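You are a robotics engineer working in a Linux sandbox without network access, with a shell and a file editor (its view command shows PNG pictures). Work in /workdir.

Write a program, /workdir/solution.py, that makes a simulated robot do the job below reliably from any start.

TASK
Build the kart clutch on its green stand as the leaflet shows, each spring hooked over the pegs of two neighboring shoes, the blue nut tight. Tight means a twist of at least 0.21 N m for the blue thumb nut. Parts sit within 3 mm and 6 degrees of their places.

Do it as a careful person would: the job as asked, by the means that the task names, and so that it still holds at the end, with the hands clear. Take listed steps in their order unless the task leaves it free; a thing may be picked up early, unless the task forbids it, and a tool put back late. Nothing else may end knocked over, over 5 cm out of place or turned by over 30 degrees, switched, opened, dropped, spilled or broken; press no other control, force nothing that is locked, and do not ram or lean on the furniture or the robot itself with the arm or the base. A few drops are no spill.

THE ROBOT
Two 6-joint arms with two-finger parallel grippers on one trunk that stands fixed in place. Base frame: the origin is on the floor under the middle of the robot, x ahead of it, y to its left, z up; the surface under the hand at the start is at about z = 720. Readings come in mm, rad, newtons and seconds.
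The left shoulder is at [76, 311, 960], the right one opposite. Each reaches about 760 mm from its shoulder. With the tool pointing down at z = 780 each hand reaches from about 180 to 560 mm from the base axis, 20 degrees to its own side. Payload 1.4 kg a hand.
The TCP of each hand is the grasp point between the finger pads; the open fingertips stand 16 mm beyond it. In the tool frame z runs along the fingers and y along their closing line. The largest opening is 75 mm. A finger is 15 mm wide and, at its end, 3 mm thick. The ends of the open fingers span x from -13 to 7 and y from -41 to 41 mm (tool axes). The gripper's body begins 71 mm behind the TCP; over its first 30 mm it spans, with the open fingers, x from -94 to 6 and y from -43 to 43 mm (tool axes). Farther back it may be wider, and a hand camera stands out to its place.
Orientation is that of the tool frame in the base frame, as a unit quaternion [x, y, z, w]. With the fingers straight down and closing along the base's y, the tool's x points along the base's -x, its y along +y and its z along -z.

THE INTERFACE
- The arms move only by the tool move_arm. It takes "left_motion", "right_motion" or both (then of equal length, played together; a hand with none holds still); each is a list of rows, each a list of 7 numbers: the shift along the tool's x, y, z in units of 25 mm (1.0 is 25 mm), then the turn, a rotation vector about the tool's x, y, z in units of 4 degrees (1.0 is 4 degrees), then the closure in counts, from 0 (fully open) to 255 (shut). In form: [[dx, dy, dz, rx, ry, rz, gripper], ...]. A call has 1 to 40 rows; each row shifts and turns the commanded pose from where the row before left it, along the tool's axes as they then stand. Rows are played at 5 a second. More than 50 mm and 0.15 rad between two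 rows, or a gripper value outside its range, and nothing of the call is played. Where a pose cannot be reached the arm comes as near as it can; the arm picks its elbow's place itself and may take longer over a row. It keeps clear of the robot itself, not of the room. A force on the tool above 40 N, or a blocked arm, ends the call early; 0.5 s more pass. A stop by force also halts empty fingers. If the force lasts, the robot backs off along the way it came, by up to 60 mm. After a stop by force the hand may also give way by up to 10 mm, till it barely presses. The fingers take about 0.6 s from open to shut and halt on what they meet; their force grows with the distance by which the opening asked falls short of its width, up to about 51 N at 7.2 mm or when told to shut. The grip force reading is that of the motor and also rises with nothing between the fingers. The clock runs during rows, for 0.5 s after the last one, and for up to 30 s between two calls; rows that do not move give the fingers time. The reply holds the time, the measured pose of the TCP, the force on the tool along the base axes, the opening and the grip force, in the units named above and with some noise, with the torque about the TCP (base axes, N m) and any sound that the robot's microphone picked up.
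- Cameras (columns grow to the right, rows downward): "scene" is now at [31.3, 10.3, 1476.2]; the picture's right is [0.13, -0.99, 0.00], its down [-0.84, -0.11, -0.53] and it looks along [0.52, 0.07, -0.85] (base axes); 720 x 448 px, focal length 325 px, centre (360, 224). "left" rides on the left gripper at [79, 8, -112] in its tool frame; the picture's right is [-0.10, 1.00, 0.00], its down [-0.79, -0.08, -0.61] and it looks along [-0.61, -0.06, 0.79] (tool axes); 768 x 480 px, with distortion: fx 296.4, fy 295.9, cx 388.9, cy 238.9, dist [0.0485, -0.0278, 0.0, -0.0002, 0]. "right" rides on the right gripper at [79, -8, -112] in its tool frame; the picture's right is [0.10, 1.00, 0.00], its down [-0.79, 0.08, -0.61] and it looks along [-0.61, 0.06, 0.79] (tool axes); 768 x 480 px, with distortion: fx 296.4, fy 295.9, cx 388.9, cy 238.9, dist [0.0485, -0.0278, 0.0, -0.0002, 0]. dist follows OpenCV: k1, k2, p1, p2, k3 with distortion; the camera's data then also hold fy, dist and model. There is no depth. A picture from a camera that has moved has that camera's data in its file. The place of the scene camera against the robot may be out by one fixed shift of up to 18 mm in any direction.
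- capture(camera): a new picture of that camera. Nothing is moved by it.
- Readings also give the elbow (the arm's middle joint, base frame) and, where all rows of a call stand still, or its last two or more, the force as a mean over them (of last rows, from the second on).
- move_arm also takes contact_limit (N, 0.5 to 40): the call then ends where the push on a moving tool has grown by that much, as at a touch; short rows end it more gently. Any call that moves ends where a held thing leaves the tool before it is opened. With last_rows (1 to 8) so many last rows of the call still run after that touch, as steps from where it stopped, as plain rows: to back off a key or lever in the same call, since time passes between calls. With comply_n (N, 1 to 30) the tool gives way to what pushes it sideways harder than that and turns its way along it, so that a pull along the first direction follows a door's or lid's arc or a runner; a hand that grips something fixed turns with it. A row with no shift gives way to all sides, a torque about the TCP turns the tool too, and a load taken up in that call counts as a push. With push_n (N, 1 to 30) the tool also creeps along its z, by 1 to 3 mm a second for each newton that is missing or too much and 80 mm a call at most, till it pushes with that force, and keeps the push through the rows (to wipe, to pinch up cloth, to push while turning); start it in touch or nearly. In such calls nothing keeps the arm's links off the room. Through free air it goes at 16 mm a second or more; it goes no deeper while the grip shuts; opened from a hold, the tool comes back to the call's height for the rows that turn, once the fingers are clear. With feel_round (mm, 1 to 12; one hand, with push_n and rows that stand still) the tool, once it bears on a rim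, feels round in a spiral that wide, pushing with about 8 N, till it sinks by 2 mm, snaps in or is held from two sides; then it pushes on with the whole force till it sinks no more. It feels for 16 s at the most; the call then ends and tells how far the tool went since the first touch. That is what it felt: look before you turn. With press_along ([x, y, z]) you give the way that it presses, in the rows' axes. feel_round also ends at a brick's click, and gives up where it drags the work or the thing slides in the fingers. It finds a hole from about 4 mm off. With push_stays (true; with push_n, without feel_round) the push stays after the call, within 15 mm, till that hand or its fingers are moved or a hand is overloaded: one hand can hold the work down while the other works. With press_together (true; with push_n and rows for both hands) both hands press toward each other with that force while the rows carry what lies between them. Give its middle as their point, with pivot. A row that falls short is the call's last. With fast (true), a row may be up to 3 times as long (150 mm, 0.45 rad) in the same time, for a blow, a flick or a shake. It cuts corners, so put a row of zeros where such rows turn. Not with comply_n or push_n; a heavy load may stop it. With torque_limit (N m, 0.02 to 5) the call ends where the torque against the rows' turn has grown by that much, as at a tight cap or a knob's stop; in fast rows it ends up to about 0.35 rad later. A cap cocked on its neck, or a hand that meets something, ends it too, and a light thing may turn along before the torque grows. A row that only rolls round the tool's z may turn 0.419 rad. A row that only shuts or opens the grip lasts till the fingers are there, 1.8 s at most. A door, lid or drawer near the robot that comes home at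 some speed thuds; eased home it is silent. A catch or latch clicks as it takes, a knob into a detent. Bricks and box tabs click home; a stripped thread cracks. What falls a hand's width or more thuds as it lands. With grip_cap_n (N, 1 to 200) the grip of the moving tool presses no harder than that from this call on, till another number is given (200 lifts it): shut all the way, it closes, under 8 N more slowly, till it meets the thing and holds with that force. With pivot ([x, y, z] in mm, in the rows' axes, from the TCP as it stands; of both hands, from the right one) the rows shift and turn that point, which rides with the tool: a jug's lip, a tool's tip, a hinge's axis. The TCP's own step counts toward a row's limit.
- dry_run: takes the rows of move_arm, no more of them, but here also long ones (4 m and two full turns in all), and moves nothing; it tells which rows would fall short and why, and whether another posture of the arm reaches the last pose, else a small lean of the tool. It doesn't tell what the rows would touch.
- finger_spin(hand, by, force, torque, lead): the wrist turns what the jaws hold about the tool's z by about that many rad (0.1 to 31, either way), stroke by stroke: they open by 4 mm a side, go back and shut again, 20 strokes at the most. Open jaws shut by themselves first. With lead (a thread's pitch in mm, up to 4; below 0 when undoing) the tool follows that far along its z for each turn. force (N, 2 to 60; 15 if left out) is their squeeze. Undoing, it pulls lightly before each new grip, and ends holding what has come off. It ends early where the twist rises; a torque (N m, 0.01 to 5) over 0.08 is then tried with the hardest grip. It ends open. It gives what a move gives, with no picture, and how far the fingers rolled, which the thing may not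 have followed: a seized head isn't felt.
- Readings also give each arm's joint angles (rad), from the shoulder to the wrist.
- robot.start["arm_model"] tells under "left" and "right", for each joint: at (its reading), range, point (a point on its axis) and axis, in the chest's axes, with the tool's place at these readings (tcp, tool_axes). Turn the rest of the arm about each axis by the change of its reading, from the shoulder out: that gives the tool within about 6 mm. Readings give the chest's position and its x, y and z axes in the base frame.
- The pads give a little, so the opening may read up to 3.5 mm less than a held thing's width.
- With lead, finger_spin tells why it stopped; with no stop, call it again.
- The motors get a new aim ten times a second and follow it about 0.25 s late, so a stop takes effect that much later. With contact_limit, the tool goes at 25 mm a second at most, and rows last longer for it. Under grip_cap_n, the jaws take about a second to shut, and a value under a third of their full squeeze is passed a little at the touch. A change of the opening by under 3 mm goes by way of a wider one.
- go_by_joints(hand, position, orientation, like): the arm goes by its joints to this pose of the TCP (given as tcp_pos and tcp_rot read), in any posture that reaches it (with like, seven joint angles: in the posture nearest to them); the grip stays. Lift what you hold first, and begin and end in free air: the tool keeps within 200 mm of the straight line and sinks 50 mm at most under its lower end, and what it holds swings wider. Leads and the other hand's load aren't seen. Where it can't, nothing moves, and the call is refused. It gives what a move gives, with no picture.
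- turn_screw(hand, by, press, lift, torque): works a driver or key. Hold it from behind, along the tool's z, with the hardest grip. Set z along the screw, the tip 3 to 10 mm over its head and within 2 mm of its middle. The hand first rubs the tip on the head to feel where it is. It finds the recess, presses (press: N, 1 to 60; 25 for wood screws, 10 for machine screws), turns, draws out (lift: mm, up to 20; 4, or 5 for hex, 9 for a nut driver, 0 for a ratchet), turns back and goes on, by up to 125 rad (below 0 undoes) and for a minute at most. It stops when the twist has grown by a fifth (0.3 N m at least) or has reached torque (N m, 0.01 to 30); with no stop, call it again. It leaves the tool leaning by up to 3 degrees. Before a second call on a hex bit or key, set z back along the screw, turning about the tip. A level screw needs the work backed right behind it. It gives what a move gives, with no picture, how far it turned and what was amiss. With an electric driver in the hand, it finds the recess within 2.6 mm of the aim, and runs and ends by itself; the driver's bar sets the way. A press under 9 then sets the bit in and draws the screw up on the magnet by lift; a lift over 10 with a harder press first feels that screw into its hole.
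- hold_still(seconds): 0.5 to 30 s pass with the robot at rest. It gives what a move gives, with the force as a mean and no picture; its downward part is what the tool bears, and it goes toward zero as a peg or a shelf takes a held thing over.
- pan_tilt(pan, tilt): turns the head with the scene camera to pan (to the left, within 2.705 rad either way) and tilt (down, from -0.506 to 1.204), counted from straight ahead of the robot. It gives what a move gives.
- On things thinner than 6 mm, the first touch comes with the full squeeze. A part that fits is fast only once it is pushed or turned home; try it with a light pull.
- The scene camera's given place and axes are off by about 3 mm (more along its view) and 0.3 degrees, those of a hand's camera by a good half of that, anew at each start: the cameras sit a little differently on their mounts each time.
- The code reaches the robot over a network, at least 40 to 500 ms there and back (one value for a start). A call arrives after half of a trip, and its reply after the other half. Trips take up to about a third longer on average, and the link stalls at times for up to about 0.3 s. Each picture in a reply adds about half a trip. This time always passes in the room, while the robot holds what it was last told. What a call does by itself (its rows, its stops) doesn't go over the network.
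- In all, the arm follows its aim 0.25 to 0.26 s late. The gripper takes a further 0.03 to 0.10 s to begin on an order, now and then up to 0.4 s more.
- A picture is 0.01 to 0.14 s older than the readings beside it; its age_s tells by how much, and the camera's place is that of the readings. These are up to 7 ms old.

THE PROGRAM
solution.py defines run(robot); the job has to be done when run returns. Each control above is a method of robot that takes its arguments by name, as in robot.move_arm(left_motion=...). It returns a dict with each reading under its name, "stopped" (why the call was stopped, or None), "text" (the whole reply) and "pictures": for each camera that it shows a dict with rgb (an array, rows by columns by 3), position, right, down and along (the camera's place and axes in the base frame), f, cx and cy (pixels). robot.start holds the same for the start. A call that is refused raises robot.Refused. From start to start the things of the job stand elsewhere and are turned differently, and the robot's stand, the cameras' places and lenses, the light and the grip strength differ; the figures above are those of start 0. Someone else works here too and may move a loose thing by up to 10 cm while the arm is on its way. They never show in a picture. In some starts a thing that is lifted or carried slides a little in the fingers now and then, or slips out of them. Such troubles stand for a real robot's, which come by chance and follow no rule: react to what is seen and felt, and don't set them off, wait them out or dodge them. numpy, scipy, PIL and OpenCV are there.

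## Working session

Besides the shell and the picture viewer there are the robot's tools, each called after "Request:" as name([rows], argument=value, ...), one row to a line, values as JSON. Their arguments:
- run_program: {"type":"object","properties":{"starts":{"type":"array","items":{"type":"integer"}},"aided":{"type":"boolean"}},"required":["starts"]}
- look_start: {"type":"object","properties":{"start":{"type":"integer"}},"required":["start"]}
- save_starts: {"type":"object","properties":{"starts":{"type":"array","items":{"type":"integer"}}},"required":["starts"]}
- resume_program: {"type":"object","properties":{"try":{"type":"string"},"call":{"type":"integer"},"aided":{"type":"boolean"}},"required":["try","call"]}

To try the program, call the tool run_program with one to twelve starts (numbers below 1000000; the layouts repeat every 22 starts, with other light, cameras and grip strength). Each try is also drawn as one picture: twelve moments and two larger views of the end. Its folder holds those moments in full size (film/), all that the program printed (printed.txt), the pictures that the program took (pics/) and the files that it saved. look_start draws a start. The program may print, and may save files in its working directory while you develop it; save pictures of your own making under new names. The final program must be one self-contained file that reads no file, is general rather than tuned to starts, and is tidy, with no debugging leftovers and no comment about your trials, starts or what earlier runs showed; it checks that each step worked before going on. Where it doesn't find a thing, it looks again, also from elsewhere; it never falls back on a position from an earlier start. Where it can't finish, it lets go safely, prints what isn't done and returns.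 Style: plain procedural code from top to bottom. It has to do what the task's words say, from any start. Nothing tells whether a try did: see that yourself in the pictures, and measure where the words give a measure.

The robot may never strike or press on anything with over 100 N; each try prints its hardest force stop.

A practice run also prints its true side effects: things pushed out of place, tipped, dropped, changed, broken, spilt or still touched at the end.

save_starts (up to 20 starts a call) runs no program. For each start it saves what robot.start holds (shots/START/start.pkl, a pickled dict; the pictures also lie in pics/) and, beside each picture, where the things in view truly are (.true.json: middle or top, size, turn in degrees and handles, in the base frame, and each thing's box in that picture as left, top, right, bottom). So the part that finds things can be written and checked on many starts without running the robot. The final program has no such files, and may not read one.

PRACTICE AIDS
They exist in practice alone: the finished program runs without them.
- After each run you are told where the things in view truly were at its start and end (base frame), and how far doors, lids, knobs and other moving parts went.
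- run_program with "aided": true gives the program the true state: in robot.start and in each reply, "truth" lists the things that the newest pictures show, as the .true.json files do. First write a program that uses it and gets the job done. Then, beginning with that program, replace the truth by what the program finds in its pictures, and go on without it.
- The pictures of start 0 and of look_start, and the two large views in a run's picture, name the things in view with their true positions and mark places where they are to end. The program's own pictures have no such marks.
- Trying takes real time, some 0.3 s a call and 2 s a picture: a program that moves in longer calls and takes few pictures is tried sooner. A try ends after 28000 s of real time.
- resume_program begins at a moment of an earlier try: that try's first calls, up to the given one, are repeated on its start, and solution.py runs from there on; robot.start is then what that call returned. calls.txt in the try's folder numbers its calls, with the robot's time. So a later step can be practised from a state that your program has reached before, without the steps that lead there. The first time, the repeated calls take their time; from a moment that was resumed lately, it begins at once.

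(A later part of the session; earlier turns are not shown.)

```bash
cd /workdir; cat src/act.py src/job.py
```

```text
# ---- Taking and carrying ----

def carried(hand):
    """The held part where the arm has it now."""
    arm = W.arm[hand]
    arm.held.T = tool(hand) @ inv(arm.grasp)
    return arm.held


def headroom(hand, poses, gap=18.0):
    """How far each pose has to rise for the hand and its load to pass over all things near."""
    arm = W.arm[hand]
    points = np.vstack(gripper_corners(75) + ([apply(inv(arm.grasp), arm.held.shape.tops * [1, 1, z]) for z in (0, 1)] if arm.held else []))
    tops = np.vstack([apply(part.T, part.shape.tops) for part in W.things])
    needs = []
    for T in poses:
        p = apply(T, points)
        near = tops[np.linalg.norm(tops[:, :2] - T[:2, 3], axis=1) < 260]
        needs.append(np.where(cdist(p[:, :2], near[:, :2]) < 50, near[:, 2], TABLE).max(1, initial=TABLE + 38) + gap - p[:, 2])
    return np.max(needs, 1).clip(0)


def cleared(hand, poses):
    """A row of poses, bent smoothly away from the robot's trunk and up over all things."""
    apart = 22 * np.maximum(0, abs(np.arange(len(poses))[:, None] - np.arange(len(poses))) - 1)
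    pushes = np.array([too_near(fk(hand, angles(hand, P)), 36) for P in poses])
    poses = [shifted(P, [push, 0, 0]) for P, push in zip(poses, (pushes - apart).max(1))]
    return [shifted(P, rise * UP) for P, rise in zip(poses, (headroom(hand, poses) - apart).max(1))]


def travel(hand, T):
    """Goes straight up, across over all things, and stops above a pose, as low as is safe. An empty hand opens on the way."""
    arm = W.arm[hand]
    for other in SIDE:
        if other != hand:
            park(other)
    arm.parked = False
    start = tool(hand)
    a, b = cleared(hand, [start]) + cleared(hand, [T])
    poses = cleared(hand, [a] + [true_tool(hand, q) for q in joint_path(hand, angles(hand, a), angles(hand, b), 40)])
    up = line(hand, start, shifted(a, (poses[0] - a)[2, 3] * UP), 30)
    across = [angles(hand, P) for P in poses[1:]] + (line(hand, poses[-1], b, 25) if np.linalg.norm(poses[-1] - b) > 3 else [])
    if arm.grip and not arm.held:
        drive(hand, up)
        up, arm.grip = [], 0.0
    if not drive(hand, up + across):
        raise Setback("the arm was stopped on its way")


def park(hand):
    if not W.arm[hand].parked:
        travel(hand, true_tool(hand, posture(hand, *PARK)))
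        W.arm[hand].parked = True


def view_pose(hand, target, distance, azimuth, tilt):
    R = tool_axes(azimuth, tilt)
    return pose(R, target - R @ apply(W.mount[hand], unit([0, -0.35, 1]) * distance))


def inspect(target, distance, slant=-0.6):
    """Yields pictures of a place, each from another side, with the hand's tilt near this slant: by default from straight above."""
    views = []
    for hand, azimuth, tilt in itertools.product(SIDE, AROUND[::2], TILTS[:-2]):
        T = view_pose(hand, target, distance, azimuth, tilt)
        cost = strain(hand, T) + 3 * abs(tilt - slant) + 0.5 * W.arm[hand].parked
        if cost < math.inf and not W.arm[hand].held:
            views.append((cost, hand, T, unit(apply(T, W.mount[hand][:3, 3]) - target)))
    while views:
        _, hand, T, way = min(views, key=lambda view: view[0])
        travel(hand, T)
        yield shoot(hand)
        views = [(cost + 3 * (other != hand), other, T, w) for cost, other, T, w in views if w @ way < 0.88]


def missing(part):
    """Marks a loose thing's place as unknown."""
    part.sure, W.last_seen = any(part is other for other in W.built), middle(part)
    return Setback("the %s is not where it was" % part.kind)


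def orient(part):
    """Looks closely at the stand or the plate to see on which side its flat is."""
    for k, shot in enumerate(itertools.islice(inspect(apply(part.T, [0, 0, part.shape.prisms[2].high]), 150), 4)):
        if part.kind == "stand":
            measure_stand(shot)
        elif track(shot, part, 6) < FOUND:
            raise missing(part)
        part.flats += flat_side(shot, part)
        say("flat", part.kind, part.flats, math.degrees(heading(part.T[:, 0])))  #D
        part.oriented = np.diff(np.sort(part.flats))[-1] > 0.15
        if k and part.oriented:
            break
    side = np.argmax(part.flats)
    part.T, part.flats = part.T @ turn(QUARTERS[side]), np.roll(part.flats, -side)


def tip_frame(T):
    """The level frame at the fingertips of a tool pose, with y along the fingers' closing line."""
    return turn(heading(T[:, 1]) - math.pi / 2, apply(T, TIP))


def best_fit(shot, part, frame, sigma, others, starts):
    """Fits a thing from several starts, given as a row of shifts in the frame; for a weight, its colour picks the start.
    Returns the best pose and how well that agrees."""
    starts, spread = np.array(starts, float) @ frame[:3, :3].T, 2.0
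    if part.kind == "weight" and len(starts) > 1:
        starts, spread = np.linspace(starts[0], starts[-1], 17) * 1.6, 0.9
        tints = [brass_about(shot, shifted(part.T, start), 0.5, 0) for start in starts]
        starts = [starts[np.argmax([inside.mean() - around.mean() for inside, around in tints])]]
    fits = [fit(shot, [part], frame, sigma, others, spread, pose(None, start)) for start in starts]
    move, agree = max(fits, key=lambda result: result[1])
    return move @ part.T, agree


def measure_held(hand, shot, fresh=False):
    """Fits the held part to a picture. Just gripped, its height is known; later it stays as it was, unless it has plainly slid or swung.
    Tells whether the grasp was changed."""
    arm = W.arm[hand]
    snap("held", shot, hand, fresh)  #D
    part, frame = carried(hand), tip_frame(tool(hand))
    others = neighbours(part, part.shape.radius + 20)
    spin = 0.015 if KINDS[part.kind].period else 1e-3
    if part.kind == "weight":
        shot = altered(shot, free=np.ones_like(shot.free))
    if fresh:
        least = 0.3
        T, agree = best_fit(shot, part, frame, [1.5, 0.5, 0.2, 0.003, 0.003, spin], others, [(x, 0, 0) for x in (-2.5, 0, 2.5)])
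        arm.agree = agree if agree > least else 1.0
    else:
        still = fit(shot, [part], frame, [0.15, 0.15, 0.1, 1e-3, 1e-3, 1e-3], others, 1.0)[1]
        least = max(0.4, still + (0.08 if still < arm.agree - 0.08 else 0.2))
        T, agree = best_fit(shot, part, frame, [0.5, 0.3, 3, 0.005, 0.03, spin], others, [(0, 0, z) for z in (-5, -2.5, 0, 2.5)])
    change = inv(frame) @ T @ inv(part.T) @ frame  #D
    say("  held", "%.2f" % agree, change[:3, 3], np.degrees(rotvec(change[:3, :3])), "least %.2f" % least, "FRESH" if fresh else "SLID" if agree > least else "")  #D
    show(shot, [thing(part.kind, T if agree > least else part.T)], others, "held %.2f %.2f" % (agree, least))  #D
    if agree > least:
        arm.grasp = inv(T) @ tool(hand)
    return agree > least


def reach_down(plan):
    """Brings the open fingers down around a part, correcting for where the soft arm comes to rest. Returns the tool's pose on the part."""
    hand, part, grip = plan.hand, plan.part, plan.grip
    aim = np.zeros(3)
    for _ in range(4):
        move(hand, shifted(stance(part) @ plan.G, aim + 16 * UP), 10, free=not aim.any())
        shot = shoot(hand)
        if any(part is other for other in W.built):
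            measure_stand(shot)
        elif 0 < track(shot, part, 0) < FOUND:
            raise missing(part)
        T = stance(part) @ plan.G
        move(hand, shifted(T, aim - 4 * grip.touch * UP), 5, free=not grip.touch and not aim.any())
        frame = tip_frame(T)
        x, y, z = apply(inv(frame) @ tool(hand), TIP)
        say("  down", np.array([x, y, z]))  #D
        if abs(x) < 3 and abs(y) < grip.gape / 2 - 1.5 and (z < 1.5 if grip.touch else abs(z) < 2.2):
            break
        aim -= 0.6 * frame[:3, :3] @ np.clip([x, y, max(z, 0) if grip.touch else z], -4, 4) + 1e-6
    return T


def grip_part(plan):
    """Shuts the fingers on a part and works out how it sits between them."""
    hand, part, grip = plan.hand, plan.part, plan.grip
    arm = W.arm[hand]
    set_grip(hand, grip.width + grip.gape)
    T = reach_down(plan)
    set_grip(hand, 0)
    x, y, z = apply(inv(tip_frame(T)) @ tool(hand), TIP)
    say("  grip", arm.opening, grip.width, W.reply[hand + "_grasp_force"], np.array([x, y, z]))  #D
    if not gripping(hand, grip.width):
        set_grip(hand, grip.width + grip.gape)
        raise missing(part)
    part.T = facing(part, T)
    arm.grasp = inv(part.T) @ shifted(T, tip_frame(T)[:3, :3] @ [x, 0, 0 if grip.touch and z < 1.5 else z])


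def pick(plan):
    """Takes a loose part."""
    hand, part = plan.hand, plan.part
    arm = W.arm[hand]
    W.tried.append((hand, stance(part) @ plan.G))
    travel(hand, shifted(stance(part) @ plan.G, 30 * UP))
    shot = shoot(hand)
    if track(shot, part, 8) < FOUND:
        raise missing(part)
    if strain(hand, stance(part) @ plan.G, 0.25) == math.inf:
        raise Setback("the %s is out of this hand's reach" % part.kind)
    for other in without(neighbours(part, 60), *W.built):
        track(shot, other, 0)
    grip_part(plan)
    arm.held, arm.hold, arm.tilt, arm.lay = part, plan.grip, plan.tilt, part.T[:3, :3]
    W.things = without(W.things, part)
    shot = shoot(hand)
    measure_held(hand, shot, fresh=True)
    if part.kind == "spring" and plan.grip.final:
        rolling = rolled(np.eye(4), roll(shot, carried(hand).T) * math.pi / 4)
        arm.lay, arm.grasp = arm.lay @ rolling[:3, :3], inv(rolling) @ arm.grasp
    arm.direct, arm.mountable = plan.direct, plan.grip.final and part.oriented and slant(arm.lay) < 0.3
    arm.load = 9.81 * KINDS[part.kind].mass
    move(hand, shifted(tool(hand), 25 * UP), 10)
    W.tried.pop()


def let_go(hand, opening):
    arm = W.arm[hand]
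    arm.load = 0.0
    relax(hand)
    part, arm.held = carried(hand), None
    W.things.append(part)
    open_clear(hand, opening)
    return part


def set_down(hand, T):
    """Puts the held part on the bench."""
    arm = W.arm[hand]
    travel(hand, T)
    move(hand, shifted(T, 6 * UP))
    move(hand, shifted(T, -4 * UP), 5, free=False)
    say("  set down", apply(tool(hand), TIP) - apply(T, TIP))  #D
    part = let_go(hand, arm.hold.width + 12)
    part.T = laid(part.kind, (T @ inv(arm.grasp))[:3, :3], np.r_[middle(part)[:2], TABLE])
    move(hand, shifted(tool(hand), 25 * UP), 10)
# ---- The job ----

def lacking():
    """How many things of each kind have no known place."""
    known = [part.kind for part in W.things if part.sure] + [arm.held.kind for arm in W.arm.values() if arm.held]
    return {name: sort.count - known.count(name) for name, sort in KINDS.items() if sort.count > known.count(name)}


def wide_views():
    """Yields pictures of the bench: from the head, then from the hands, first of where a thing was last seen."""
    for hand in SIDE:
        park(hand)
    yield shoot("scene")
    if W.last_seen is not None:
        yield from itertools.islice(inspect(np.r_[W.last_seen[:2], TABLE], 280), 3)
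    for hand, view in itertools.product(SIDE, SURVEY):
        if not W.arm[hand].held:
            travel(hand, true_tool(hand, posture(hand, *view)))
            yield shoot(hand)


def check(part):
    """Looks closely whether a thing is about where it is thought to be."""
    shots = list(itertools.islice(inspect(middle(part), 190), 2))
    if shots:
        locate(shots, part, 15, close=True)
    say("seek", part.kind, part.T[:3, 3], part.sure)  #D
    return part.sure


def seek(name):
    """Looks for the things whose places are not known, until one of this kind is found."""
    known, false = lacking()[name], []
    if any(check(part) for part in W.things if part.kind == name and not part.sure):
        return
    for shot in wide_views():
        for part in spot(shot, lacking(), [part for part in W.things if part.sure] + false)[0]:
            W.things = [other for other in W.things if other.sure or other.kind != part.kind] + [part]
            false += [part] * (not check(part))
        if lacking().get(name, 0) < known:
            W.things = [part for part in W.things if part.sure or part.kind in lacking()]
            return
    if W.built and W.last_seen is not None:
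        W.fallen = thing(name, turn(0, W.last_seen))
    raise Setback("the %s cannot be found" % name)


def follow_fall(seats):
    """Looks for a part that has slipped out, or is nowhere on the bench, on the open seat below where it last was, if there is one."""
    part, W.fallen = W.fallen, None
    part.T, part.sure = turn(0, np.r_[middle(part)[:2], TABLE]), True
    W.things = [other for other in W.things if other.sure or other.kind != part.kind] + [part]
    seat = next((seat for seat in seats if np.linalg.norm(seat.T[:2, 3] - part.T[:2, 3]) < 20), None)
    if seat is None:
        raise missing(part)
    part.T, part.place = seat.T, seat.place
    W.built.append(part)
    confirm(part)


def deliver(hand, seats):
    """Mounts the held part, or sets it down where it can be taken better."""
    arm = W.arm[hand]
    plan = mounting(hand, arm.hold, arm.grasp, seats, 0.0 if arm.direct else 1.0) if arm.mountable else SimpleNamespace(cost=math.inf)
    if plan.cost + leaning(arm.held.kind, arm.tilt) < (math.inf if arm.direct else 6 + 2 * W.relays):
        say("mount", arm.held.kind, plan.place, "cost %.1f" % plan.cost, "psi %.0f" % (math.degrees(heading(goal(plan, 0)[:, 1])) - 90))  #D
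        start_nut(plan) if plan.step.kind == "nut" else mount(plan)
        W.relays, W.tried = 0, []
    else:
        say("relay", arm.held.kind, plan.cost)  #D
        W.relays += 1
        set_down(hand, relay(hand, seats))
        if arm.hold.final and not arm.mountable:
            review()
        if W.relays > 5:
            raise Setback("no way is found to hold the %s for its seat" % seats[0].step.kind)


def advance(this):
    """Does the next thing that a step of the leaflet needs. Tells whether the step is done."""
    checkpoint(this)  #D
    holding = [hand for hand, arm in W.arm.items() if arm.held]
    parts = [part for part in without(W.things, *W.built) if part.kind == this.kind and part.sure]
    if holding:
        deliver(holding[0], open_seats(this))
    elif W.fallen:
        follow_fall(open_seats(this))
    elif this.kind in lacking():
        seek(this.kind)
    else:
        for part in (W.built[0], parts[0]):
            if not (part.oriented or mounted("plate")):
                orient(part)
        plan = choose(parts, open_seats(this))
        if not plan.hand:
            raise missing(parts[0])
        say("pick", this.kind, plan.part.T[:3, 3], plan.hand, "w", plan.grip.width, "tilt %.0f way %.0f cost %.1f" % (math.degrees(plan.tilt), math.degrees(heading(-plan.G[:, 0])), plan.cost))  #D
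        pick(plan)
    return not open_seats(this)


def persist(patience, action, *arguments):
    """Repeats an action until it tells that its work is done, through so many setbacks."""
    while True:
        try:
            if action(*arguments):
                return
        except Setback as trouble:
            say("SETBACK", trouble)  #D
            patience -= 1
            if patience < 0:
                raise


def begin():
    """Calibrates the arms and finds the things."""
    shots = survey()
    W.robot.pan_tilt(pan=0.1, tilt=1.0)
    first_look(shots, shoot("scene"))
    if "stand" in lacking():
        seek("stand")
    W.built = [part for part in W.things if part.kind == "stand"]
    return True


def withdraw():
    """Puts down what is still held and takes both hands clear."""
    for hand, arm in W.arm.items():
        try:
            if arm.held:
                set_down(hand, relay(hand, []))
            park(hand)
        except Exception as trouble:
            print("The %s hand could not be taken clear: %s." % (hand, trouble))


def run(robot):
    robot = harness(robot)  #D
    wake(robot)
    left = [this.kind for this in STEPS] + ["tightening"]
    try:
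        persist(1, begin)
        for this in STEPS:
            persist(6 + len(this.places), advance, this)
            if this.kind in SQUARING:
                persist(3, straighten, *SQUARING[this.kind])
            left.remove(this.kind)
        persist(2, tighten)
        final_truth()  #D
        print("The clutch is built and the nut is tight.")
    except Exception as trouble:
        say(traceback.format_exc())  #D
        print("Stopped, because %s. Not done: %s." % (trouble, ", ".join(left)))
    withdraw()
```

```bash
cd /workdir; cat src/know.py; cat src/find.py
```

```text
# ---- Where the things are ----

# How well a picture has to agree with a thing for it to count as there.
FOUND = 0.4
# How high a thing is where another can lie on it.
LEDGE = {"board": 16, "stand": 10, "plate": 4.8, "shoe": 16, "guard": 1.3, "drum": 35}
# How things can lie other than upright: turned by so many degrees about their x and y.
LYING = {"weight": [(0, 90)], "bush": [(0, 90)], "spring": [(45, 0), (-45, 0), (90, 0)], "shoe": [(0, -90), (0, 90), (0, -161), (0, 132)]}


def at_height(xy, z):
    return np.c_[xy, np.full(len(xy), z)]


def middle(part):
    return apply(part.T, [0, 0, part.shape.height / 2])


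def upright(part):
    return part.T[2, 2] > 0.9


def without(things, *some):
    return [part for part in things if not any(part is other for other in some)]


def neighbours(part, within):
    centre = middle(part)[:2]
    return [other for other in without(W.things, part) if np.linalg.norm(middle(other)[:2] - centre) < within + other.shape.radius]


def ground(xy):
    """The height of what a small thing would rest on at these places: the bench, the board with its ribs, the stand and what is on it."""
    heights = np.full(len(xy), TABLE)
    for base in [part for part in W.things if part.kind in ("board", "stand")] + W.built:
        relief = np.minimum(relief_at(base.shape, apply(inv(base.T), at_height(xy, TABLE))), LEDGE.get(base.kind, 0))
        heights = np.where(relief > 0, np.maximum(heights, np.round(base.T[2, 3]) + relief), heights)
    return heights


def rests(kind):
    return [rot(np.radians([x, y, 0])) for x, y in [(0, 0)] + LYING.get(kind, [])]


def laid(kind, R, place):
    """The pose of a thing that is turned by R and rests with its middle over a point."""
    shape = SHAPES[kind]
    return pose(R, place - np.r_[R[:2, 2] * shape.height / 2, 0 if R[2, 2] > 0.9 else (shape.points @ R[2]).min()])


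def stances(part, floor, close):
    """The poses in which a thing may rest at about its place, a list for each way to rest. Only a close look tells all of them apart."""
    centre, step, period = np.r_[middle(part)[:2], floor], min(0.2, 4 / part.shape.radius), KINDS[part.kind].period
    ways = [(np.eye(3), np.arange(0, period or step, step))]
    for R in rests(part.kind)[1:] if close or not period else ():
        ways += [(R, half + np.arange(0, math.pi, step)) for half in np.arange(0, period or math.pi, math.pi)]
    return [[laid(part.kind, rot(UP * a) @ R, centre) for a in turns] for R, turns in ways]


def refit(shot, part, others, shift=3.0):
    """A resting thing's pose fitted to a picture, and how well that agrees. The drum is dark all over, so fewer of its edges show.
    The plate also seems to fit when it is out by the width of a lug, so it is tried in several turns."""
    spin = 0.1 if KINDS[part.kind].period or not upright(part) else 1e-4
    rock = 0.05 if part.kind == "shoe" and not upright(part) else 1e-3
    starts = [part.T @ turn(0.13 * k) @ inv(part.T) for k in (range(-2, 3) if part.kind == "plate" else [0])]
    fits = [fit(shot, [part], pose(None, middle(part)), [shift, shift, 0.1, rock, rock, spin], others, start=start) for start in starts]
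    move, agree = max(fits, key=lambda result: result[1] - 0.1 * abs(heading(result[0][:, 0])))
    return move @ part.T, agree * (1.2 if part.kind == "drum" else 1)


def track(shot, part, radius):
    """Follows a thing whose way of resting is known to where a picture shows it. Tells how well that agrees: 0 if it is out of sight."""
    others = neighbours(part, part.shape.radius + 40)
    T, agree = refit(shot, thing(part.kind, search(shot, part, radius, [part.T], others) if radius else part.T), others)
    show(shot, [thing(part.kind, T)], others, "track %s %.2f" % (part.kind, agree))  #D
    if agree > FOUND:
        part.T = T
    return agree


def coloured(shot, part):
    """How much of its colour a picture has where a thing should show."""
    colour = colour_maps(shot.rgb.astype(np.float32), shot.free > 0)[KINDS[part.kind].colour]
    return sample(colour, project(shot, apply(part.T, part.shape.cloud))).mean()


def locate(shots, part, radius, close=False):
    """Finds out how a thing rests near its place: it is sought in the first picture and checked in the others."""
    others = neighbours(part, part.shape.radius + 40)
    small, centre = part.shape.radius < 35, middle(part)[:2]
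    floors = np.unique(ground(np.vstack([arc(radius + 5, centre), arc(radius / 2, centre), centre]))) if small else [TABLE]
    best = (part, 0.0)
    for floor in floors:
        for poses in stances(part, floor, close):
            found = thing(part.kind, search(shots[0], thing(part.kind, poses[0]), radius, poses, others))
            found.T, agree = refit(shots[0], found, others)
            agree = np.mean([agree] + [refit(shot, found, others, 2.0)[1] for shot in shots[1:]]) * (1 if upright(found) else 0.9)
            points = apply(found.T, part.shape.points)
            foot = points[points[:, 2] < points[:, 2].min() + 1, :2]
            if small and ground(np.vstack([foot, foot.mean(0)])).max() != floor:
                agree *= 0.7
            twin = any(other.sure and other.kind != "board" and np.linalg.norm(middle(other) - middle(found)) < 6 for other in others)
            pale = close and part.kind == "weight" and max(coloured(shot, found) for shot in shots) < 0.4
            if agree > best[1] and not (twin or pale):
                best = (found, agree)
    show(shots[0], [best[0]], others, "%s %.2f" % (part.kind, best[1]))  #D
    part.sure = best[1] > (0.5 if close else 0.36)
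    if part.sure:
        part.T, part.oriented, part.flats = best[0].T, best[0].oriented, best[0].flats


def flat_side(shot, part):
    """For each quarter turn of the stand or the plate, how well the picture agrees with the flat of its shaft or bore."""
    scores = []
    for a in QUARTERS:
        trial = thing(part.kind, part.T @ turn(a))
        points, along, at = visible_edges(shot, [trial])
        top = (part.shape.owner[at] == 2) & (part.shape.points[at, 2] == part.shape.prisms[2].high)
        agree = 0.0
        if top.sum() > 15:
            frame = pose(None, points[top].mean(0))
            agree = align(shot, lambda move: (points[top], along[top]), frame, [0.4, 0.4, 0.3, 1e-3, 1e-3, 0.01], 1.2)[1]
        scores.append(agree)
        show(shot, [trial], (), "flat %.2f" % agree, around=part.shape.prisms[2].high)  #D
    return np.array(scores)


def rolled(T, angle):
    """A spring's pose, rolled about its own axis."""
    return T @ pose(rot([angle, 0, 0]), 3.7 * UP) @ pose(None, -3.7 * UP)


def roll(shot, T):
    """By how many eighths of a turn a spring is rolled from a pose, judged by the shape of its eyes in a picture."""
    rolls = np.radians(np.arange(-90, 90, 5))
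    red, scores = tint(shot.soft, 1), np.zeros(len(rolls))
    coil = project(shot, apply(T, [(x, y, z) for x in (-12.5, 12.5) for y, z in arc(4, (0, 3.7))]))
    free = cv2.fillConvexPoly(shot.free.copy(), cv2.convexHull(np.round(coil).astype(np.int32)), 0)
    for x in (-EYE, EYE):
        centre = apply(T, [[x, 0, 3.7]])
        scale = shot.K[0, 0] / apply(inv(shot.C), centre)[0, 2]
        uv = project(shot, centre) + np.argwhere(disc(5.5 * scale)) - math.ceil(5.5 * scale)
        uv = uv[sample(free, uv) > 0]
        if len(uv) > 30:
            patches = sample(red, uv + np.argwhere(np.ones((7, 7)))[:, None] - 3)
            eyes = [project(shot, apply(rolled(T, a), at_height(3.25 / 20 * arc(20) + [x, 0], 3.7))) for a in rolls]
            wires = ramp(np.array([cdist(uv, eye).min(1) for eye in eyes]), 0.7 * scale + 1.2, 0.7 * scale - 1.2)
            wires -= wires.mean(1, keepdims=True)
            scores += (wires @ patches.T).max(1) / (np.linalg.norm(wires, axis=1) + 1e-6)
    say("  roll %.0f %.3f" % (math.degrees(rolls[scores.argmax()]), scores.max() / (1e-9 + scores[len(rolls) // 2])), [x["tilt"] for x in DEV.truth or [] if "spring" in x["name"]])  #D
    return round(rolls[scores.argmax()] * 4 / math.pi) if scores.max() > 1.025 * scores[len(rolls) // 2] else 0


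def best_views(shots, part):
    """The picture that shows a thing whole and largest, and the best one from another side."""
    def worth(shot):
        seen = in_view(shot, at_height(arc(part.shape.radius + 20, middle(part)[:2]), TABLE + 10)).mean()
        seen *= not hidden(at_height([middle(part)[:2]], TABLE + 18), shot.C[:3, 3], tall)[0]
        offset = shot.C[:3, 3] - middle(part)
        return seen ** 3 * offset[2] / (offset @ offset)

    tall = [other for other in neighbours(part, 60) if other.shape.height > 30]
    worths = np.array([worth(shot) for shot in shots])
    first, *rest = [shots[k] for k in np.argsort(-worths) if worths[k] >= 0.3 * worths.max()]
    way = unit(first.C[:3, 3] - middle(part))
    return [first] + [shot for shot in rest if unit(shot.C[:3, 3] - middle(part)) @ way < 0.9][:1]


def first_look(shots, scene):
    """Finds all things in the scene picture, measures them in the hands' pictures, and lines the scene camera up with these."""
    wanted = {name: sort.count for name, sort in KINDS.items()}
    W.things, pairs = spot(scene, wanted, [])[0], []
    for part in W.things:
        if part.kind in ("stand", "drum", "plate", "guard", "nut", "spacer"):
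            rough = middle(part)[:2]
            locate(best_views(shots, part)[:1], part, 45)
            pairs += [(rough, middle(part)[:2])] * bool(part.sure)
    A = cv2.estimateAffinePartial2D(*np.float32(pairs).transpose(1, 0, 2).copy(), ransacReprojThreshold=8)[0] if len(pairs) > 2 else None
    if A is not None:
        eye = scene.C[:3, 3]
        target = np.r_[A @ np.r_[eye[:2], 1], TABLE + (eye[2] - TABLE) * math.hypot(*A[:, 0])]
        W.head = turn(heading(A[:, 0]), target) @ pose(None, -eye)
        scene.C = W.head @ scene.C
        say("head", target - eye, math.degrees(heading(A[:, 0])), [round(float(np.linalg.norm(A @ np.r_[a, 1] - b)), 1) for a, b in pairs])  #D
    W.things, W.bench = spot(scene, wanted, [])
    for part in W.things:
        locate(best_views(shots, part), part, 30 if part.kind == "board" else 12)
# ---- Spotting things by their colours ----

def kind(count, colour, spot, period, mass):
    return SimpleNamespace(count=count, colour=colour, spot=spot, period=math.radians(period), mass=mass)


# spot: radius of the coloured patch, radius beyond which that colour ends, and the patch's height.
# period: the turn after which it looks alike.
KINDS = {
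    "stand": kind(1, "green", (62, 95, 10), 360, 0),
    "board": kind(1, "brown", (60, 120, 10), 360, 0),
    "drum": kind(1, "dark", (50, 64, 25), 30, 0.6),
    "plate": kind(1, "grey", (45, 52, 5), 360, 0.3),
    "guard": kind(1, "brass", (43, 50, 2), 0, 0.08),
    "nut": kind(1, "blue", (14, 22, 14), 0, 0.03),
    "bush": kind(1, "bronze", (12, 30, 22), 0, 0.06),
    "spring": kind(4, "red", (6, 26, 15), 180, 0.005),
    "washer": kind(1, "steel", (14, 18, 14), 0, 0.015),
    "shoe": kind(4, "grey", (25, 38, 15), 360, 0.12),
    "spacer": kind(1, "dark", (15, 20, 6), 0, 0.02),
    "weight": kind(4, "brass", (6, 16, 12), 0, 0.014),
}


def ramp(x, zero, one):
    return np.clip((x - zero) / (one - zero), 0, 1)


def colour_maps(rgb, seen):
    """How much each pixel has of each colour, judged against the bench's wood."""
    warm = seen & (rgb[..., 0] > 1.35 * rgb[..., 2])
    logs = np.log(rgb / np.median(rgb[warm], 0) + 0.1) - math.log(1.1)
    light, red, blue = logs[..., 1], logs[..., 0] - logs[..., 1], logs[..., 2] - logs[..., 1]
    maps = {
        "wood": ramp(abs(blue), 0.14, 0.1) * ramp(abs(red), 0.2, 0.15) * ramp(light, -0.95, -0.8),
        "green": ramp(red, -0.22, -0.34) * ramp(blue, 0.6, 0.4),
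        "brown": ramp(red, 0.04, 0.08) * ramp(light, -0.2, -0.4) * ramp(blue, -0.2, -0.12),
        "dark": ramp(light, -0.55, -0.9) * ramp(abs(red), 0.18, 0.1) * ramp(blue, -0.35, -0.2),
        "grey": ramp(blue, 0.08, 0.17) * ramp(blue, 0.7, 0.5) * ramp(light, -1.3, -1.1) * ramp(red, -0.34, -0.22),
        "steel": ramp(blue, 0.08, 0.17) * ramp(light, -0.8, -0.5) * ramp(red, -0.34, -0.22),
        "brass": ramp(blue, -0.1, -0.25) * ramp(red, 0.34, 0.24),
        "blue": ramp(blue, 0.55, 0.9),
        "bronze": ramp(red, 0.22, 0.32) * ramp(blue, -0.15, -0.35),
        "red": ramp(red, 0.25, 0.5) * ramp(blue, -0.35, -0.15),
    }
    return {name: (m * seen).astype(np.float32) for name, m in maps.items()}


def disc(radius):
    n = math.ceil(radius)
    return (np.hypot(*np.mgrid[-n:n + 1, -n:n + 1]) <= radius).astype(np.uint8)


def spot(shot, wanted, built):
    """Rough places of things by their colours, the large ones first. wanted: how many of each kind. built: things to leave out.
    Also returns places well within the bench."""
    cell = 2.5
    grid = np.stack(np.meshgrid(np.arange(60, 960, cell), np.arange(-800, 860, cell), [TABLE + 10], indexing="ij"), -1)[:, :, 0]
    uv = project(shot, grid)
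    maps = colour_maps(sample(shot.rgb.astype(np.float32), uv), sample(shot.free, uv) > 0)
    wood = cv2.morphologyEx((maps["wood"] > 0.5).astype(np.uint8), cv2.MORPH_OPEN, disc(4))
    labels = cv2.connectedComponents(wood)[1]
    wood = (labels == 1 + np.bincount(labels.ravel())[1:].argmax()).astype(np.uint8)
    bench = cv2.morphologyEx(wood, cv2.MORPH_CLOSE, disc(75 / cell), borderValue=0)
    inland = grid[::6, ::6][cv2.erode(bench, disc(65 / cell), borderValue=0)[::6, ::6] > 0]
    bench[np.hypot(grid[..., 0] - 60, abs(grid[..., 1]) - 300) > 790] = 0
    found = []
    for name, sort in KINDS.items():
        inner, outer, height = sort.spot
        for _ in range(wanted.get(name, 0)):
            for part in built + found:
                if part.kind != "board":
                    outline = part.shape.points[part.shape.points[:, 2] > 11 * (part.kind == "stand")]
                    outline = outline * (0.5 if part.kind == "spring" else [1.2, 1.2, 1])
                    outline = on_plane(shot.C, apply(inv(shot.C) @ part.T, outline), TABLE + 10)
                    cv2.fillConvexPoly(bench, cv2.convexHull(np.round((outline - grid[0, 0])[:, 1::-1] / cell).astype(np.int32)), 0)
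            patch = maps[sort.colour] * bench
            within, beyond = disc(inner / cell), disc(outer / cell + 3) - np.pad(disc(outer / cell), 3)
            score = cv2.filter2D(patch, -1, within / within.sum()) - 0.6 * cv2.filter2D(maps[sort.colour], -1, beyond / beyond.sum())
            if name == "spacer":
                score = 1.5 * score - cv2.blur(patch, (3, 3))
            best = np.unravel_index(score.argmax(), score.shape)
            if score[best] < 0.2:
                break
            centre = grid[best]
            for _ in range(3):
                near = np.linalg.norm(grid - centre, axis=-1) < outer
                centre = np.average(grid[near], 0, patch[near] + 1e-6)
            for colour in (sort.colour,) if name in ("stand", "board", "weight") else ("grey", "steel", "dark", sort.colour):
                maps[colour][near] = 0
            found.append(thing(name, turn(0, on_plane(shot.C, apply(inv(shot.C), centre), TABLE + height) - height * UP)))
            found[-1].score = score[best]  #D
    return found, inland
```

```bash
cd /workdir; cat src/plan.py; cat t100.py; ls runs/032_start22008/pics | grep png | tail -50 | tr '\n' ' '; echo; ls runs/032_start22021/pics | grep png | tail -50 | tr '\n' ' '
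```

```text
# ---- Choosing holds and seats ----

TILTS = np.radians([0, 12, -12, 24, -24, 36, -30, 45, 51, 57])
AROUND = np.radians(np.arange(0, 360, 15))
ALONG = np.radians([0, 180])
RELAY_COST = 3.0


def hold(at, floor, width, gape, ways=AROUND, touch=True, cost=0.0, final=True, steepest=1.0):
    """A way to hold a part: where, how high the fingertips are, its width there, and how much wider the fingers come down.
    touch: the fingertips rest on something. final: it can be mounted like this. steepest: how far the hand may lean."""
    return SimpleNamespace(at=at, floor=floor, width=width, gape=gape, ways=ways, touch=touch, cost=cost, final=final, steepest=steepest)


HOLDS = {
    "spacer": [hold((0, 0), 0, 29.6, 12)],
    "plate": [hold((0, 0), 4.8, 27.2, 11)],
    "shoe": [hold((PEG[0], 0), 16, 30.4, 10, ALONG, steepest=0.9), hold((0, 0), 3, 25.6, 14, ALONG + math.pi / 2, touch=False, final=False),
             hold(PEG, 16, 2.7, 10, cost=4, final=False), hold(PEG * [1, -1], 16, 2.7, 10, cost=4, final=False)],
    "weight": [hold((0, 0), 14, 8.8, 14, touch=False)],
    "spring": [hold((x, 0), 0, 7.1, 11, ALONG, cost=abs(x) / 10) for x in (0, -4, 4)]
    + [hold((0, 0), floor, 45.5, 10, ALONG + math.pi / 2, touch=not floor, cost=5, final=False) for floor in (-2, 0)],
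    "bush": [hold((0, 0), 22, 24.7, 16, touch=False)],
    "guard": [hold((0, 0), 1.3, 32.6, 14)],
    "drum": [hold((0, 0), 37.5, 41, 14, AROUND[::2] + math.pi / 12, touch=False)],
    "washer": [hold((0, 0), -3, 29.4, 12, touch=False), hold((0, 0), 0, 29.4, 12, cost=1)],
    "nut": [hold((0, 0), 5, 31.8, 14, touch=False)],
}
# After these steps the shoes are set square: how they can be held then, and what share of their tolerance is left uncorrected.
SQUARING = {"weight": ([hold((PEG[0] + x, 0), 16, 30.4, 10, ALONG, cost=x / 4) for x in (2, 4)], 0.5),
            "spring": ([hold((0, 0), 11, 25.6, 7, ALONG + math.pi / 2, touch=False)], 0.7)}


def stance(part):
    """The level frame in which a thing's holds are given."""
    if upright(part):
        return part.T
    along = part.T[:3, 0] if part.kind == "spring" else np.cross(part.T[:3, 1], UP)
    return turn(heading(along), np.r_[middle(part)[:2], apply(part.T, part.shape.points)[:, 2].min()])


def lying_holds(part):
    """Holds on a thing that is not upright. Tilting the hand turns it about the line on which the fingers close."""
    if part.kind == "spring":
        return [hold((0, 0), 0, 45.5, 10, ALONG + math.pi / 2, final=False), hold((0, 0), 0, 7.1, 11, ALONG, cost=3, final=False)]
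    if part.kind == "shoe":
        x, _, z = apply(inv(stance(part)) @ part.T, [0, 0, 8])
        floor, width = (z + 1, 16) if abs(part.T[2, 2]) < 0.3 else (z - 4, 29)
        return [hold((x, 0), z - 8, 63.2, 11, ALONG, touch=False, final=False),
                hold((x, 0), floor, width, 16, ALONG + math.pi / 2, touch=False, cost=4, final=False)]
    x, floor, width = (6, 0, 8.8) if part.kind == "weight" else (8, 5, 24.7)
    return [hold((side * x, 0), floor, width, 12, [way], touch=not floor, final=False) for side, way in zip((-1, 1), ALONG)]


def facing(part, T):
    """A thing's pose for a tool at T: one that is alike both ways up has its top toward the hand."""
    if part.kind == "shoe" or part.T[:3, 2] @ T[:3, 2] < 0:
        return part.T
    return part.T @ pose(rot([math.pi, 0, 0]), [0, 0, part.shape.height])


def slant(R):
    return math.acos(min(R[2, 2], 1))


def put_downs(kind, R, grasp):
    """The turns in which a thing that lay turned by R can be set down from a grasp: as it lay, or more nearly upright."""
    ups = [(rest, rest[2] @ grasp[:3, :3]) for rest in rests(kind) if slant(rest) < min(slant(R) - 0.3, 1.6)]
    return [R] + [rest for rest, (x, y, z) in ups if abs(y) < 0.2 and -0.7 < math.atan2(-x, -z) < 1.0]


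def grip_pose(grip, way, tilt):
    """The tool's pose on a part, in the frame of its holds."""
    R = tool_axes(way, tilt)
    x = np.clip(6.5 * math.tan(tilt), -4, 5)
    return pose(R, np.r_[grip.at, grip.floor + abs(math.sin(tilt)) * (6 - abs(x))] - R @ (TIP + [x, 0, 0]))


def strain(hand, T, spare=1.0):
    """How awkward a pose, and the way up from it, are for an arm. spare: how much of the usual reserve has to be left."""
    cost = 0.0
    for rise in (0, 90):
        q = ik(hand, shifted(T, rise * UP - W.model[hand][6:9]))
        room = margin(None if q is None else q - W.model[hand][:6])
        if room < 0.04 * spare:
            return math.inf
        if not rise and T[0, 3] < 400 and (too_near(T, 9 + 4 * spare) or too_near(fk(hand, q - W.model[hand][:6]), 22 + 4 * spare)):
            return math.inf
        stretch = 0 if rise else 16 * max(0, 1.2 - q[2]) ** 2
        cost = max(cost, 0.06 / max(room, 0.04) + 0.15 * q[5] ** 2 + 0.1 * q[0] ** 2 + 0.3 * (q[4] - math.pi / 2) ** 2 + stretch)
    return cost


def leaning(kind, tilt):
    """What speaks against mounting a part with the hand leaning: a heavy one swings in the fingers."""
    return (tilt / 0.6) ** 2 * (1 + 8 * KINDS[kind].mass) + (tilt / 0.7) ** 4


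def cloud_near(at, things):
    """Points of the things that a hand working at a place could touch."""
    points = np.vstack([apply(part.T, part.shape.cloud) for part in things] + [np.zeros((0, 3))])
    away = np.linalg.norm(points[:, :2] - at[:2], axis=1)
    return points[(away < 190) & (points[:, 2] > at[2] - 30)]


def crowding(T, opening, cloud, spare=1.0):
    """What speaks against a tool pose for lack of room around it."""
    if clearance(shifted(T, 2.5 * UP), opening, cloud) < 2.5 * spare - 1.5:
        return math.inf
    return 3 * max(0, 1 - clearance(shifted(T, 7 * UP), opening, cloud) / 6) ** 2


def mounting(hand, grip, G, seats, spare=1.0):
    """The easiest way to bring a part to one of the seats, held with the tool at G: cost, seat, its turn there, and the drop at the end."""
    best = SimpleNamespace(cost=math.inf)
    for seat in seats:
        for a in seat.step.turns - (heading(G[:, 1]) if len(seat.step.turns) > 2 else 0):
            T = seat.T @ turn(a) @ G
            cost = strain(hand, T, spare)
            for drop in seat.step.drops if cost < best.cost else ():
                total = cost + 0.15 * drop + crowding(shifted(T, drop * UP), grip.width + 4, seat.cloud, spare)
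                if total < best.cost and seat.step.aside:
                    eye = apply(T, W.mount[hand][:3, 3]) + seat.step.depth * UP
                    total += 6 * max(0, math.acos(unit(eye - seat.T[:3, 3])[2]) - 0.6)
                    total += 2 * hidden(at_height(arc(5, seat.T[:2, 3]), seat.T[2, 3] + seat.step.depth + 3), eye, W.built[:1]).mean()
                if total < best.cost:
                    best = SimpleNamespace(cost=total, hand=hand, step=seat.step, place=seat.place, turn=a, drop=drop)
    return best


def doubts(hand, part, T):
    """What speaks against taking a thing with the tool at T: it is hard to see from there, or that has failed before."""
    eye = apply(shifted(T, 30 * UP), W.mount[hand][:3, 3])
    covered = hidden(apply(part.T, part.shape.cloud[::8]) + UP, eye, neighbours(part, 60)).mean()
    alike = [np.linalg.norm(P[:3, 3] - T[:3, 3]) < 20 and np.trace(P[:3, :3].T @ T[:3, :3]) > 2.85 for side, P in W.tried if side == hand]
    return 6 * covered ** 2 + 3 * sum(alike)


def taking(part, seats, memo, bound=math.inf, holds=None):
    """The easiest way to take a thing: so that it can be mounted at once, or, with no seats given, just to shift it."""
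    best = SimpleNamespace(cost=bound, hand=None)
    frame = stance(part)
    own = apply(part.T, part.shape.cloud)
    cloud = np.vstack([own, cloud_near(frame[:3, 3], [other for other in W.things if other is not part])])
    for k, grip in enumerate(holds or (HOLDS[part.kind] if upright(part) else lying_holds(part))):
        for tilt, hand, way in itertools.product(TILTS[TILTS < grip.steepest], SIDE, grip.ways) if grip.final or not seats else ():
            cost = grip.cost + (leaning(part.kind, tilt) if seats else (tilt / 0.8) ** 2) + 3 * (part.kind == "weight" and tilt < 0)
            key = (hand, k, tilt, way * (not seats or len(seats[0].step.turns) <= 2))
            if cost + memo.get(key, 0) >= best.cost:
                continue
            G = grip_pose(grip, way, tilt)
            cost += strain(hand, frame @ G)
            if not upright(part):
                lay = facing(part, frame @ G)
                cost += 2.6 * min(map(slant, put_downs(part.kind, lay[:3, :3], inv(lay) @ frame @ G)))
            if seats and cost < best.cost:
                if key not in memo:
                    memo[key] = mounting(hand, grip, G, seats).cost
                cost += memo[key]
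            if cost < best.cost:
                cost += crowding(frame @ G, grip.width + grip.gape, cloud)
            if cost < best.cost:
                cost += doubts(hand, part, frame @ G)
            if cost < best.cost and clearance(shifted(frame @ G, 2.5 * UP), grip.width + 4, own) > 0.5:
                best = SimpleNamespace(cost=cost, hand=hand, part=part, grip=grip, G=G, tilt=tilt, direct=bool(seats))
    return best


def choose(parts, seats):
    """Which of the parts to take next, and how."""
    memo, best = {}, SimpleNamespace(cost=math.inf, hand=None)
    for part in parts:
        plan = taking(part, seats, memo, best.cost)
        best = plan if plan.hand else best
    for part in parts:
        plan = taking(part, [], {}, best.cost - RELAY_COST - 2 * W.relays)
        if plan.hand:
            plan.cost += RELAY_COST + 2 * W.relays
            best = plan
    return best


def free_places(hand, part):
    """Some clear places on the bench, handy for this arm and for the stand."""
    places = W.bench[:, :2]
    room = np.full(len(places), 200.0)
    for other in W.things:
        edge = apply(other.T, other.shape.cloud[::4])[:, :2]
        room = np.minimum(room, cdist(places, edge).min(1) - 0.3 * other.shape.height)
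    chosen = []
    for hands in ([hand], SIDE, [hand], SIDE, [hand], SIDE):
        cost = sum(((np.linalg.norm(places - [60, 300 * SIDE[h]], axis=1) - 390) / 100) ** 2 for h in {hand, *hands})
        cost += (ramp(room - part.shape.radius, 70, 10) * 2) ** 2 + np.linalg.norm(places - W.built[0].T[:2, 3], axis=1) / 300
        cost[(room < part.shape.radius + 8) | (cdist(places, chosen + [[0, 0]]).min(1) < 50)] = math.inf
        if cost.min() < math.inf:
            chosen.append(places[cost.argmin()])
    return chosen


def relay(hand, seats):
    """Where to set the held part down so that it is easy to mount from there: the tool's pose. One that lay on its side is turned up."""
    arm = W.arm[hand]
    part, memo, best = arm.held, {}, (math.inf, None)
    for place, R in itertools.product(free_places(hand, part), put_downs(part.kind, arm.lay, arm.grasp)):
        cloud = cloud_near(np.r_[place, TABLE], W.things)
        options = []
        for azimuth in AROUND[::2]:
            rested = thing(part.kind, laid(part.kind, rot(UP * (azimuth - heading(R @ arm.grasp[:3, 1]))) @ R, np.r_[place, TABLE]))
            T = rested.T @ arm.grasp
            T = shifted(T, max(0, -clearance(T, arm.hold.width + 10, cloud[:0])) * UP)
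            options.append((strain(hand, T) + crowding(T, arm.hold.width + 10, cloud), azimuth, T, rested))
        for cost, _, T, rested in sorted(options)[:1 if upright(rested) and not KINDS[part.kind].period else None]:
            if cost < best[0] and upright(rested):
                cost += taking(rested, seats, memo, min(20, best[0] - cost)).cost
            elif cost < best[0]:
                cost += 20 + 7 * slant(R) + taking(rested, [], {}, 20).cost
            if cost < best[0] - 1e-6:
                best = (cost, T)
    if best[1] is None:
        raise Setback("there is no place to put the %s" % part.kind)
    return best[1]


def step(name, places, turns, depth, drops=(0,), aside=False, press=6.0, gape=5.0, clear=0.52):
    """One step of the leaflet: the part's places on the stand, the turns in which it fits, and how deep it goes on.
    drops: how far it may be let fall. aside: its seats lie beside the shaft. press: how far below the seat the hand aims.
    gape: how much the fingers open to let go. clear: how well a picture has to agree with the part on its seat."""
    return SimpleNamespace(kind=name, places=places, turns=np.array(turns), depth=depth, drops=drops,
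                           aside=aside, press=press, gape=gape, clear=clear)


# Tightening the nut drags the plate a little clockwise, so it is set as much the other way.
SPOKES = np.array(QUARTERS) + math.radians(3.3)
STEPS = [
    step("spacer", [turn(0, (0, 0, 30))], AROUND, 63.7, (1, 5, 9, 14)),
    step("plate", [turn(SPOKES[0], (0, 0, 38))], [0], 56),
    step("shoe", [turn(a) @ turn(0, (LUG, 0, 43)) for a in SPOKES], [0], 12.5, aside=True),
    step("weight", [turn(a) @ turn(0, (LUG + POCKET[0], POCKET[1], 43)) for a in SPOKES], AROUND, 15, (3, 6, 9), aside=True),
    step("spring", [turn(a + math.pi / 4) @ turn(math.pi / 2, (38.2, 0, 59)) for a in SPOKES], ALONG, 3.3,
         aside=True, press=3.5, clear=0.5),
    step("bush", [turn(0, (0, 0, 55))], AROUND, 38.3, clear=0.6),
    step("guard", [turn(0, (0, 0, 68))], AROUND, 26.8),
    step("drum", [turn(0, (0, 0, 45))], AROUND, 16.5, clear=0.42),
    step("washer", [turn(0, (0, 0, 95))], AROUND, 12, (0, 3.5), gape=20, clear=0.56),
    step("nut", [turn(0, (0, 0, 97))], AROUND, 10.5, clear=0.58),
]
STEP = {this.kind: this for this in STEPS}


def seat_pose(this, k):
    """Where the part of a step belongs, by what is known of the parts that carry it."""
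    T = W.built[0].T @ this.places[k]
    shoes = {part.place: part.T for part in W.built if part.kind == "shoe"}
    if this.kind == "weight":
        return shoes[k] @ turn(0, (*POCKET, 0))
    if this.kind == "spring":
        a, b = apply(shoes[k], [*PEG, 16]), apply(shoes[(k + 1) % 4], [*PEG * [1, -1], 16])
        return turn(heading(b - a), (a + b) / 2)
    if this.kind == "shoe":
        return next(part.T for part in W.built if part.kind == "plate") @ inv(STEP["plate"].places[0]) @ this.places[k]
    return T


def open_seats(this):
    taken = [part.place for part in W.built if part.kind == this.kind]
    seats = [SimpleNamespace(step=this, place=k, T=seat_pose(this, k)) for k in range(len(this.places)) if k not in taken]
    for seat in seats:
        seat.cloud = cloud_near(seat.T[:3, 3] + (HOLDS[this.kind][0].floor + 20) * UP, W.things)
    return seats
import sys,json,cv2,numpy as np
run=sys.argv[1]; at=np.array([float(x) for x in sys.argv[2].split(',')]); half=float(sys.argv[3]); out=[]
import glob
for n in sys.argv[4:]:
    f=glob.glob(f'runs/{run}/pics/{int(n):03d}_*.png')[0]; im=cv2.imread(f); j=json.load(open(f[:-4]+'.json'))
    d=at-j['position']; z=d@j['along']; u=j['cx']+j['f']*(d@j['right'])/z; v=j['cy']+j['f']*(d@j['down'])/z
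    h=half*j['f']/z; S=400; sc=S/2/h
    t=cv2.warpAffine(im,np.array([[sc,0,S/2-sc*u],[0,sc,S/2-sc*v]]),(S,S),flags=cv2.INTER_CUBIC); t=(255*(t/255.)**.75).astype(np.uint8)
    cv2.putText(t,f.split('/')[-1],(3,15),0,.5,(255,0,255),1); out.append(t)
out+=[0*out[0]]*(-len(out)%4)
cv2.imwrite('v/a.png',np.vstack([np.hstack(out[i:i+4]) for i in range(0,len(out),4)]))
767_left.png 769_left.png 771_left.png 773_left.png 775_left.png 777_left.png 779_left.png 781_left.png 783_left.png 785_left.png 787_left.png 790_right.png 792_right.png 795_right.png 797_right.png 799_right.png 801_right.png 803_right.png 805_right.png 807_right.png 810_left.png 812_left.png 814_left.png 816_left.png 818_scene.png 820_left.png 822_left.png 824_left.png 826_left.png 828_left.png 830_left.png 832_left.png 834_left.png 836_left.png 838_left.png 840_left.png 842_left.png 844_left.png 846_left.png 849_right.png 851_right.png 853_right.png 856_right.png 858_right.png 860_right.png 862_right.png 864_right.png 866_right.png 869_left.png 871_left.png 
618_left.png 620_left.png 626_left.png 629_left.png 631_left.png 634_left.png 637_left.png 642_left.png 644_left.png 650_left.png 653_left.png 656_left.png 659_left.png 663_left.png 665_left.png 671_left.png 676_right.png 679_right.png 682_right.png 693_left.png 696_left.png 699_left.png 703_left.png 705_left.png 713_left.png 719_left.png 723_right.png 726_right.png 729_right.png 734_right.png 736_right.png 738_scene.png 740_right.png 742_right.png 745_left.png 748_right.png 750_right.png 752_right.png 754_right.png 756_right.png 759_left.png 763_right.png 765_right.png 767_right.png 769_right.png 771_right.png 773_right.png 775_right.png 777_right.png 779_right.png 
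```

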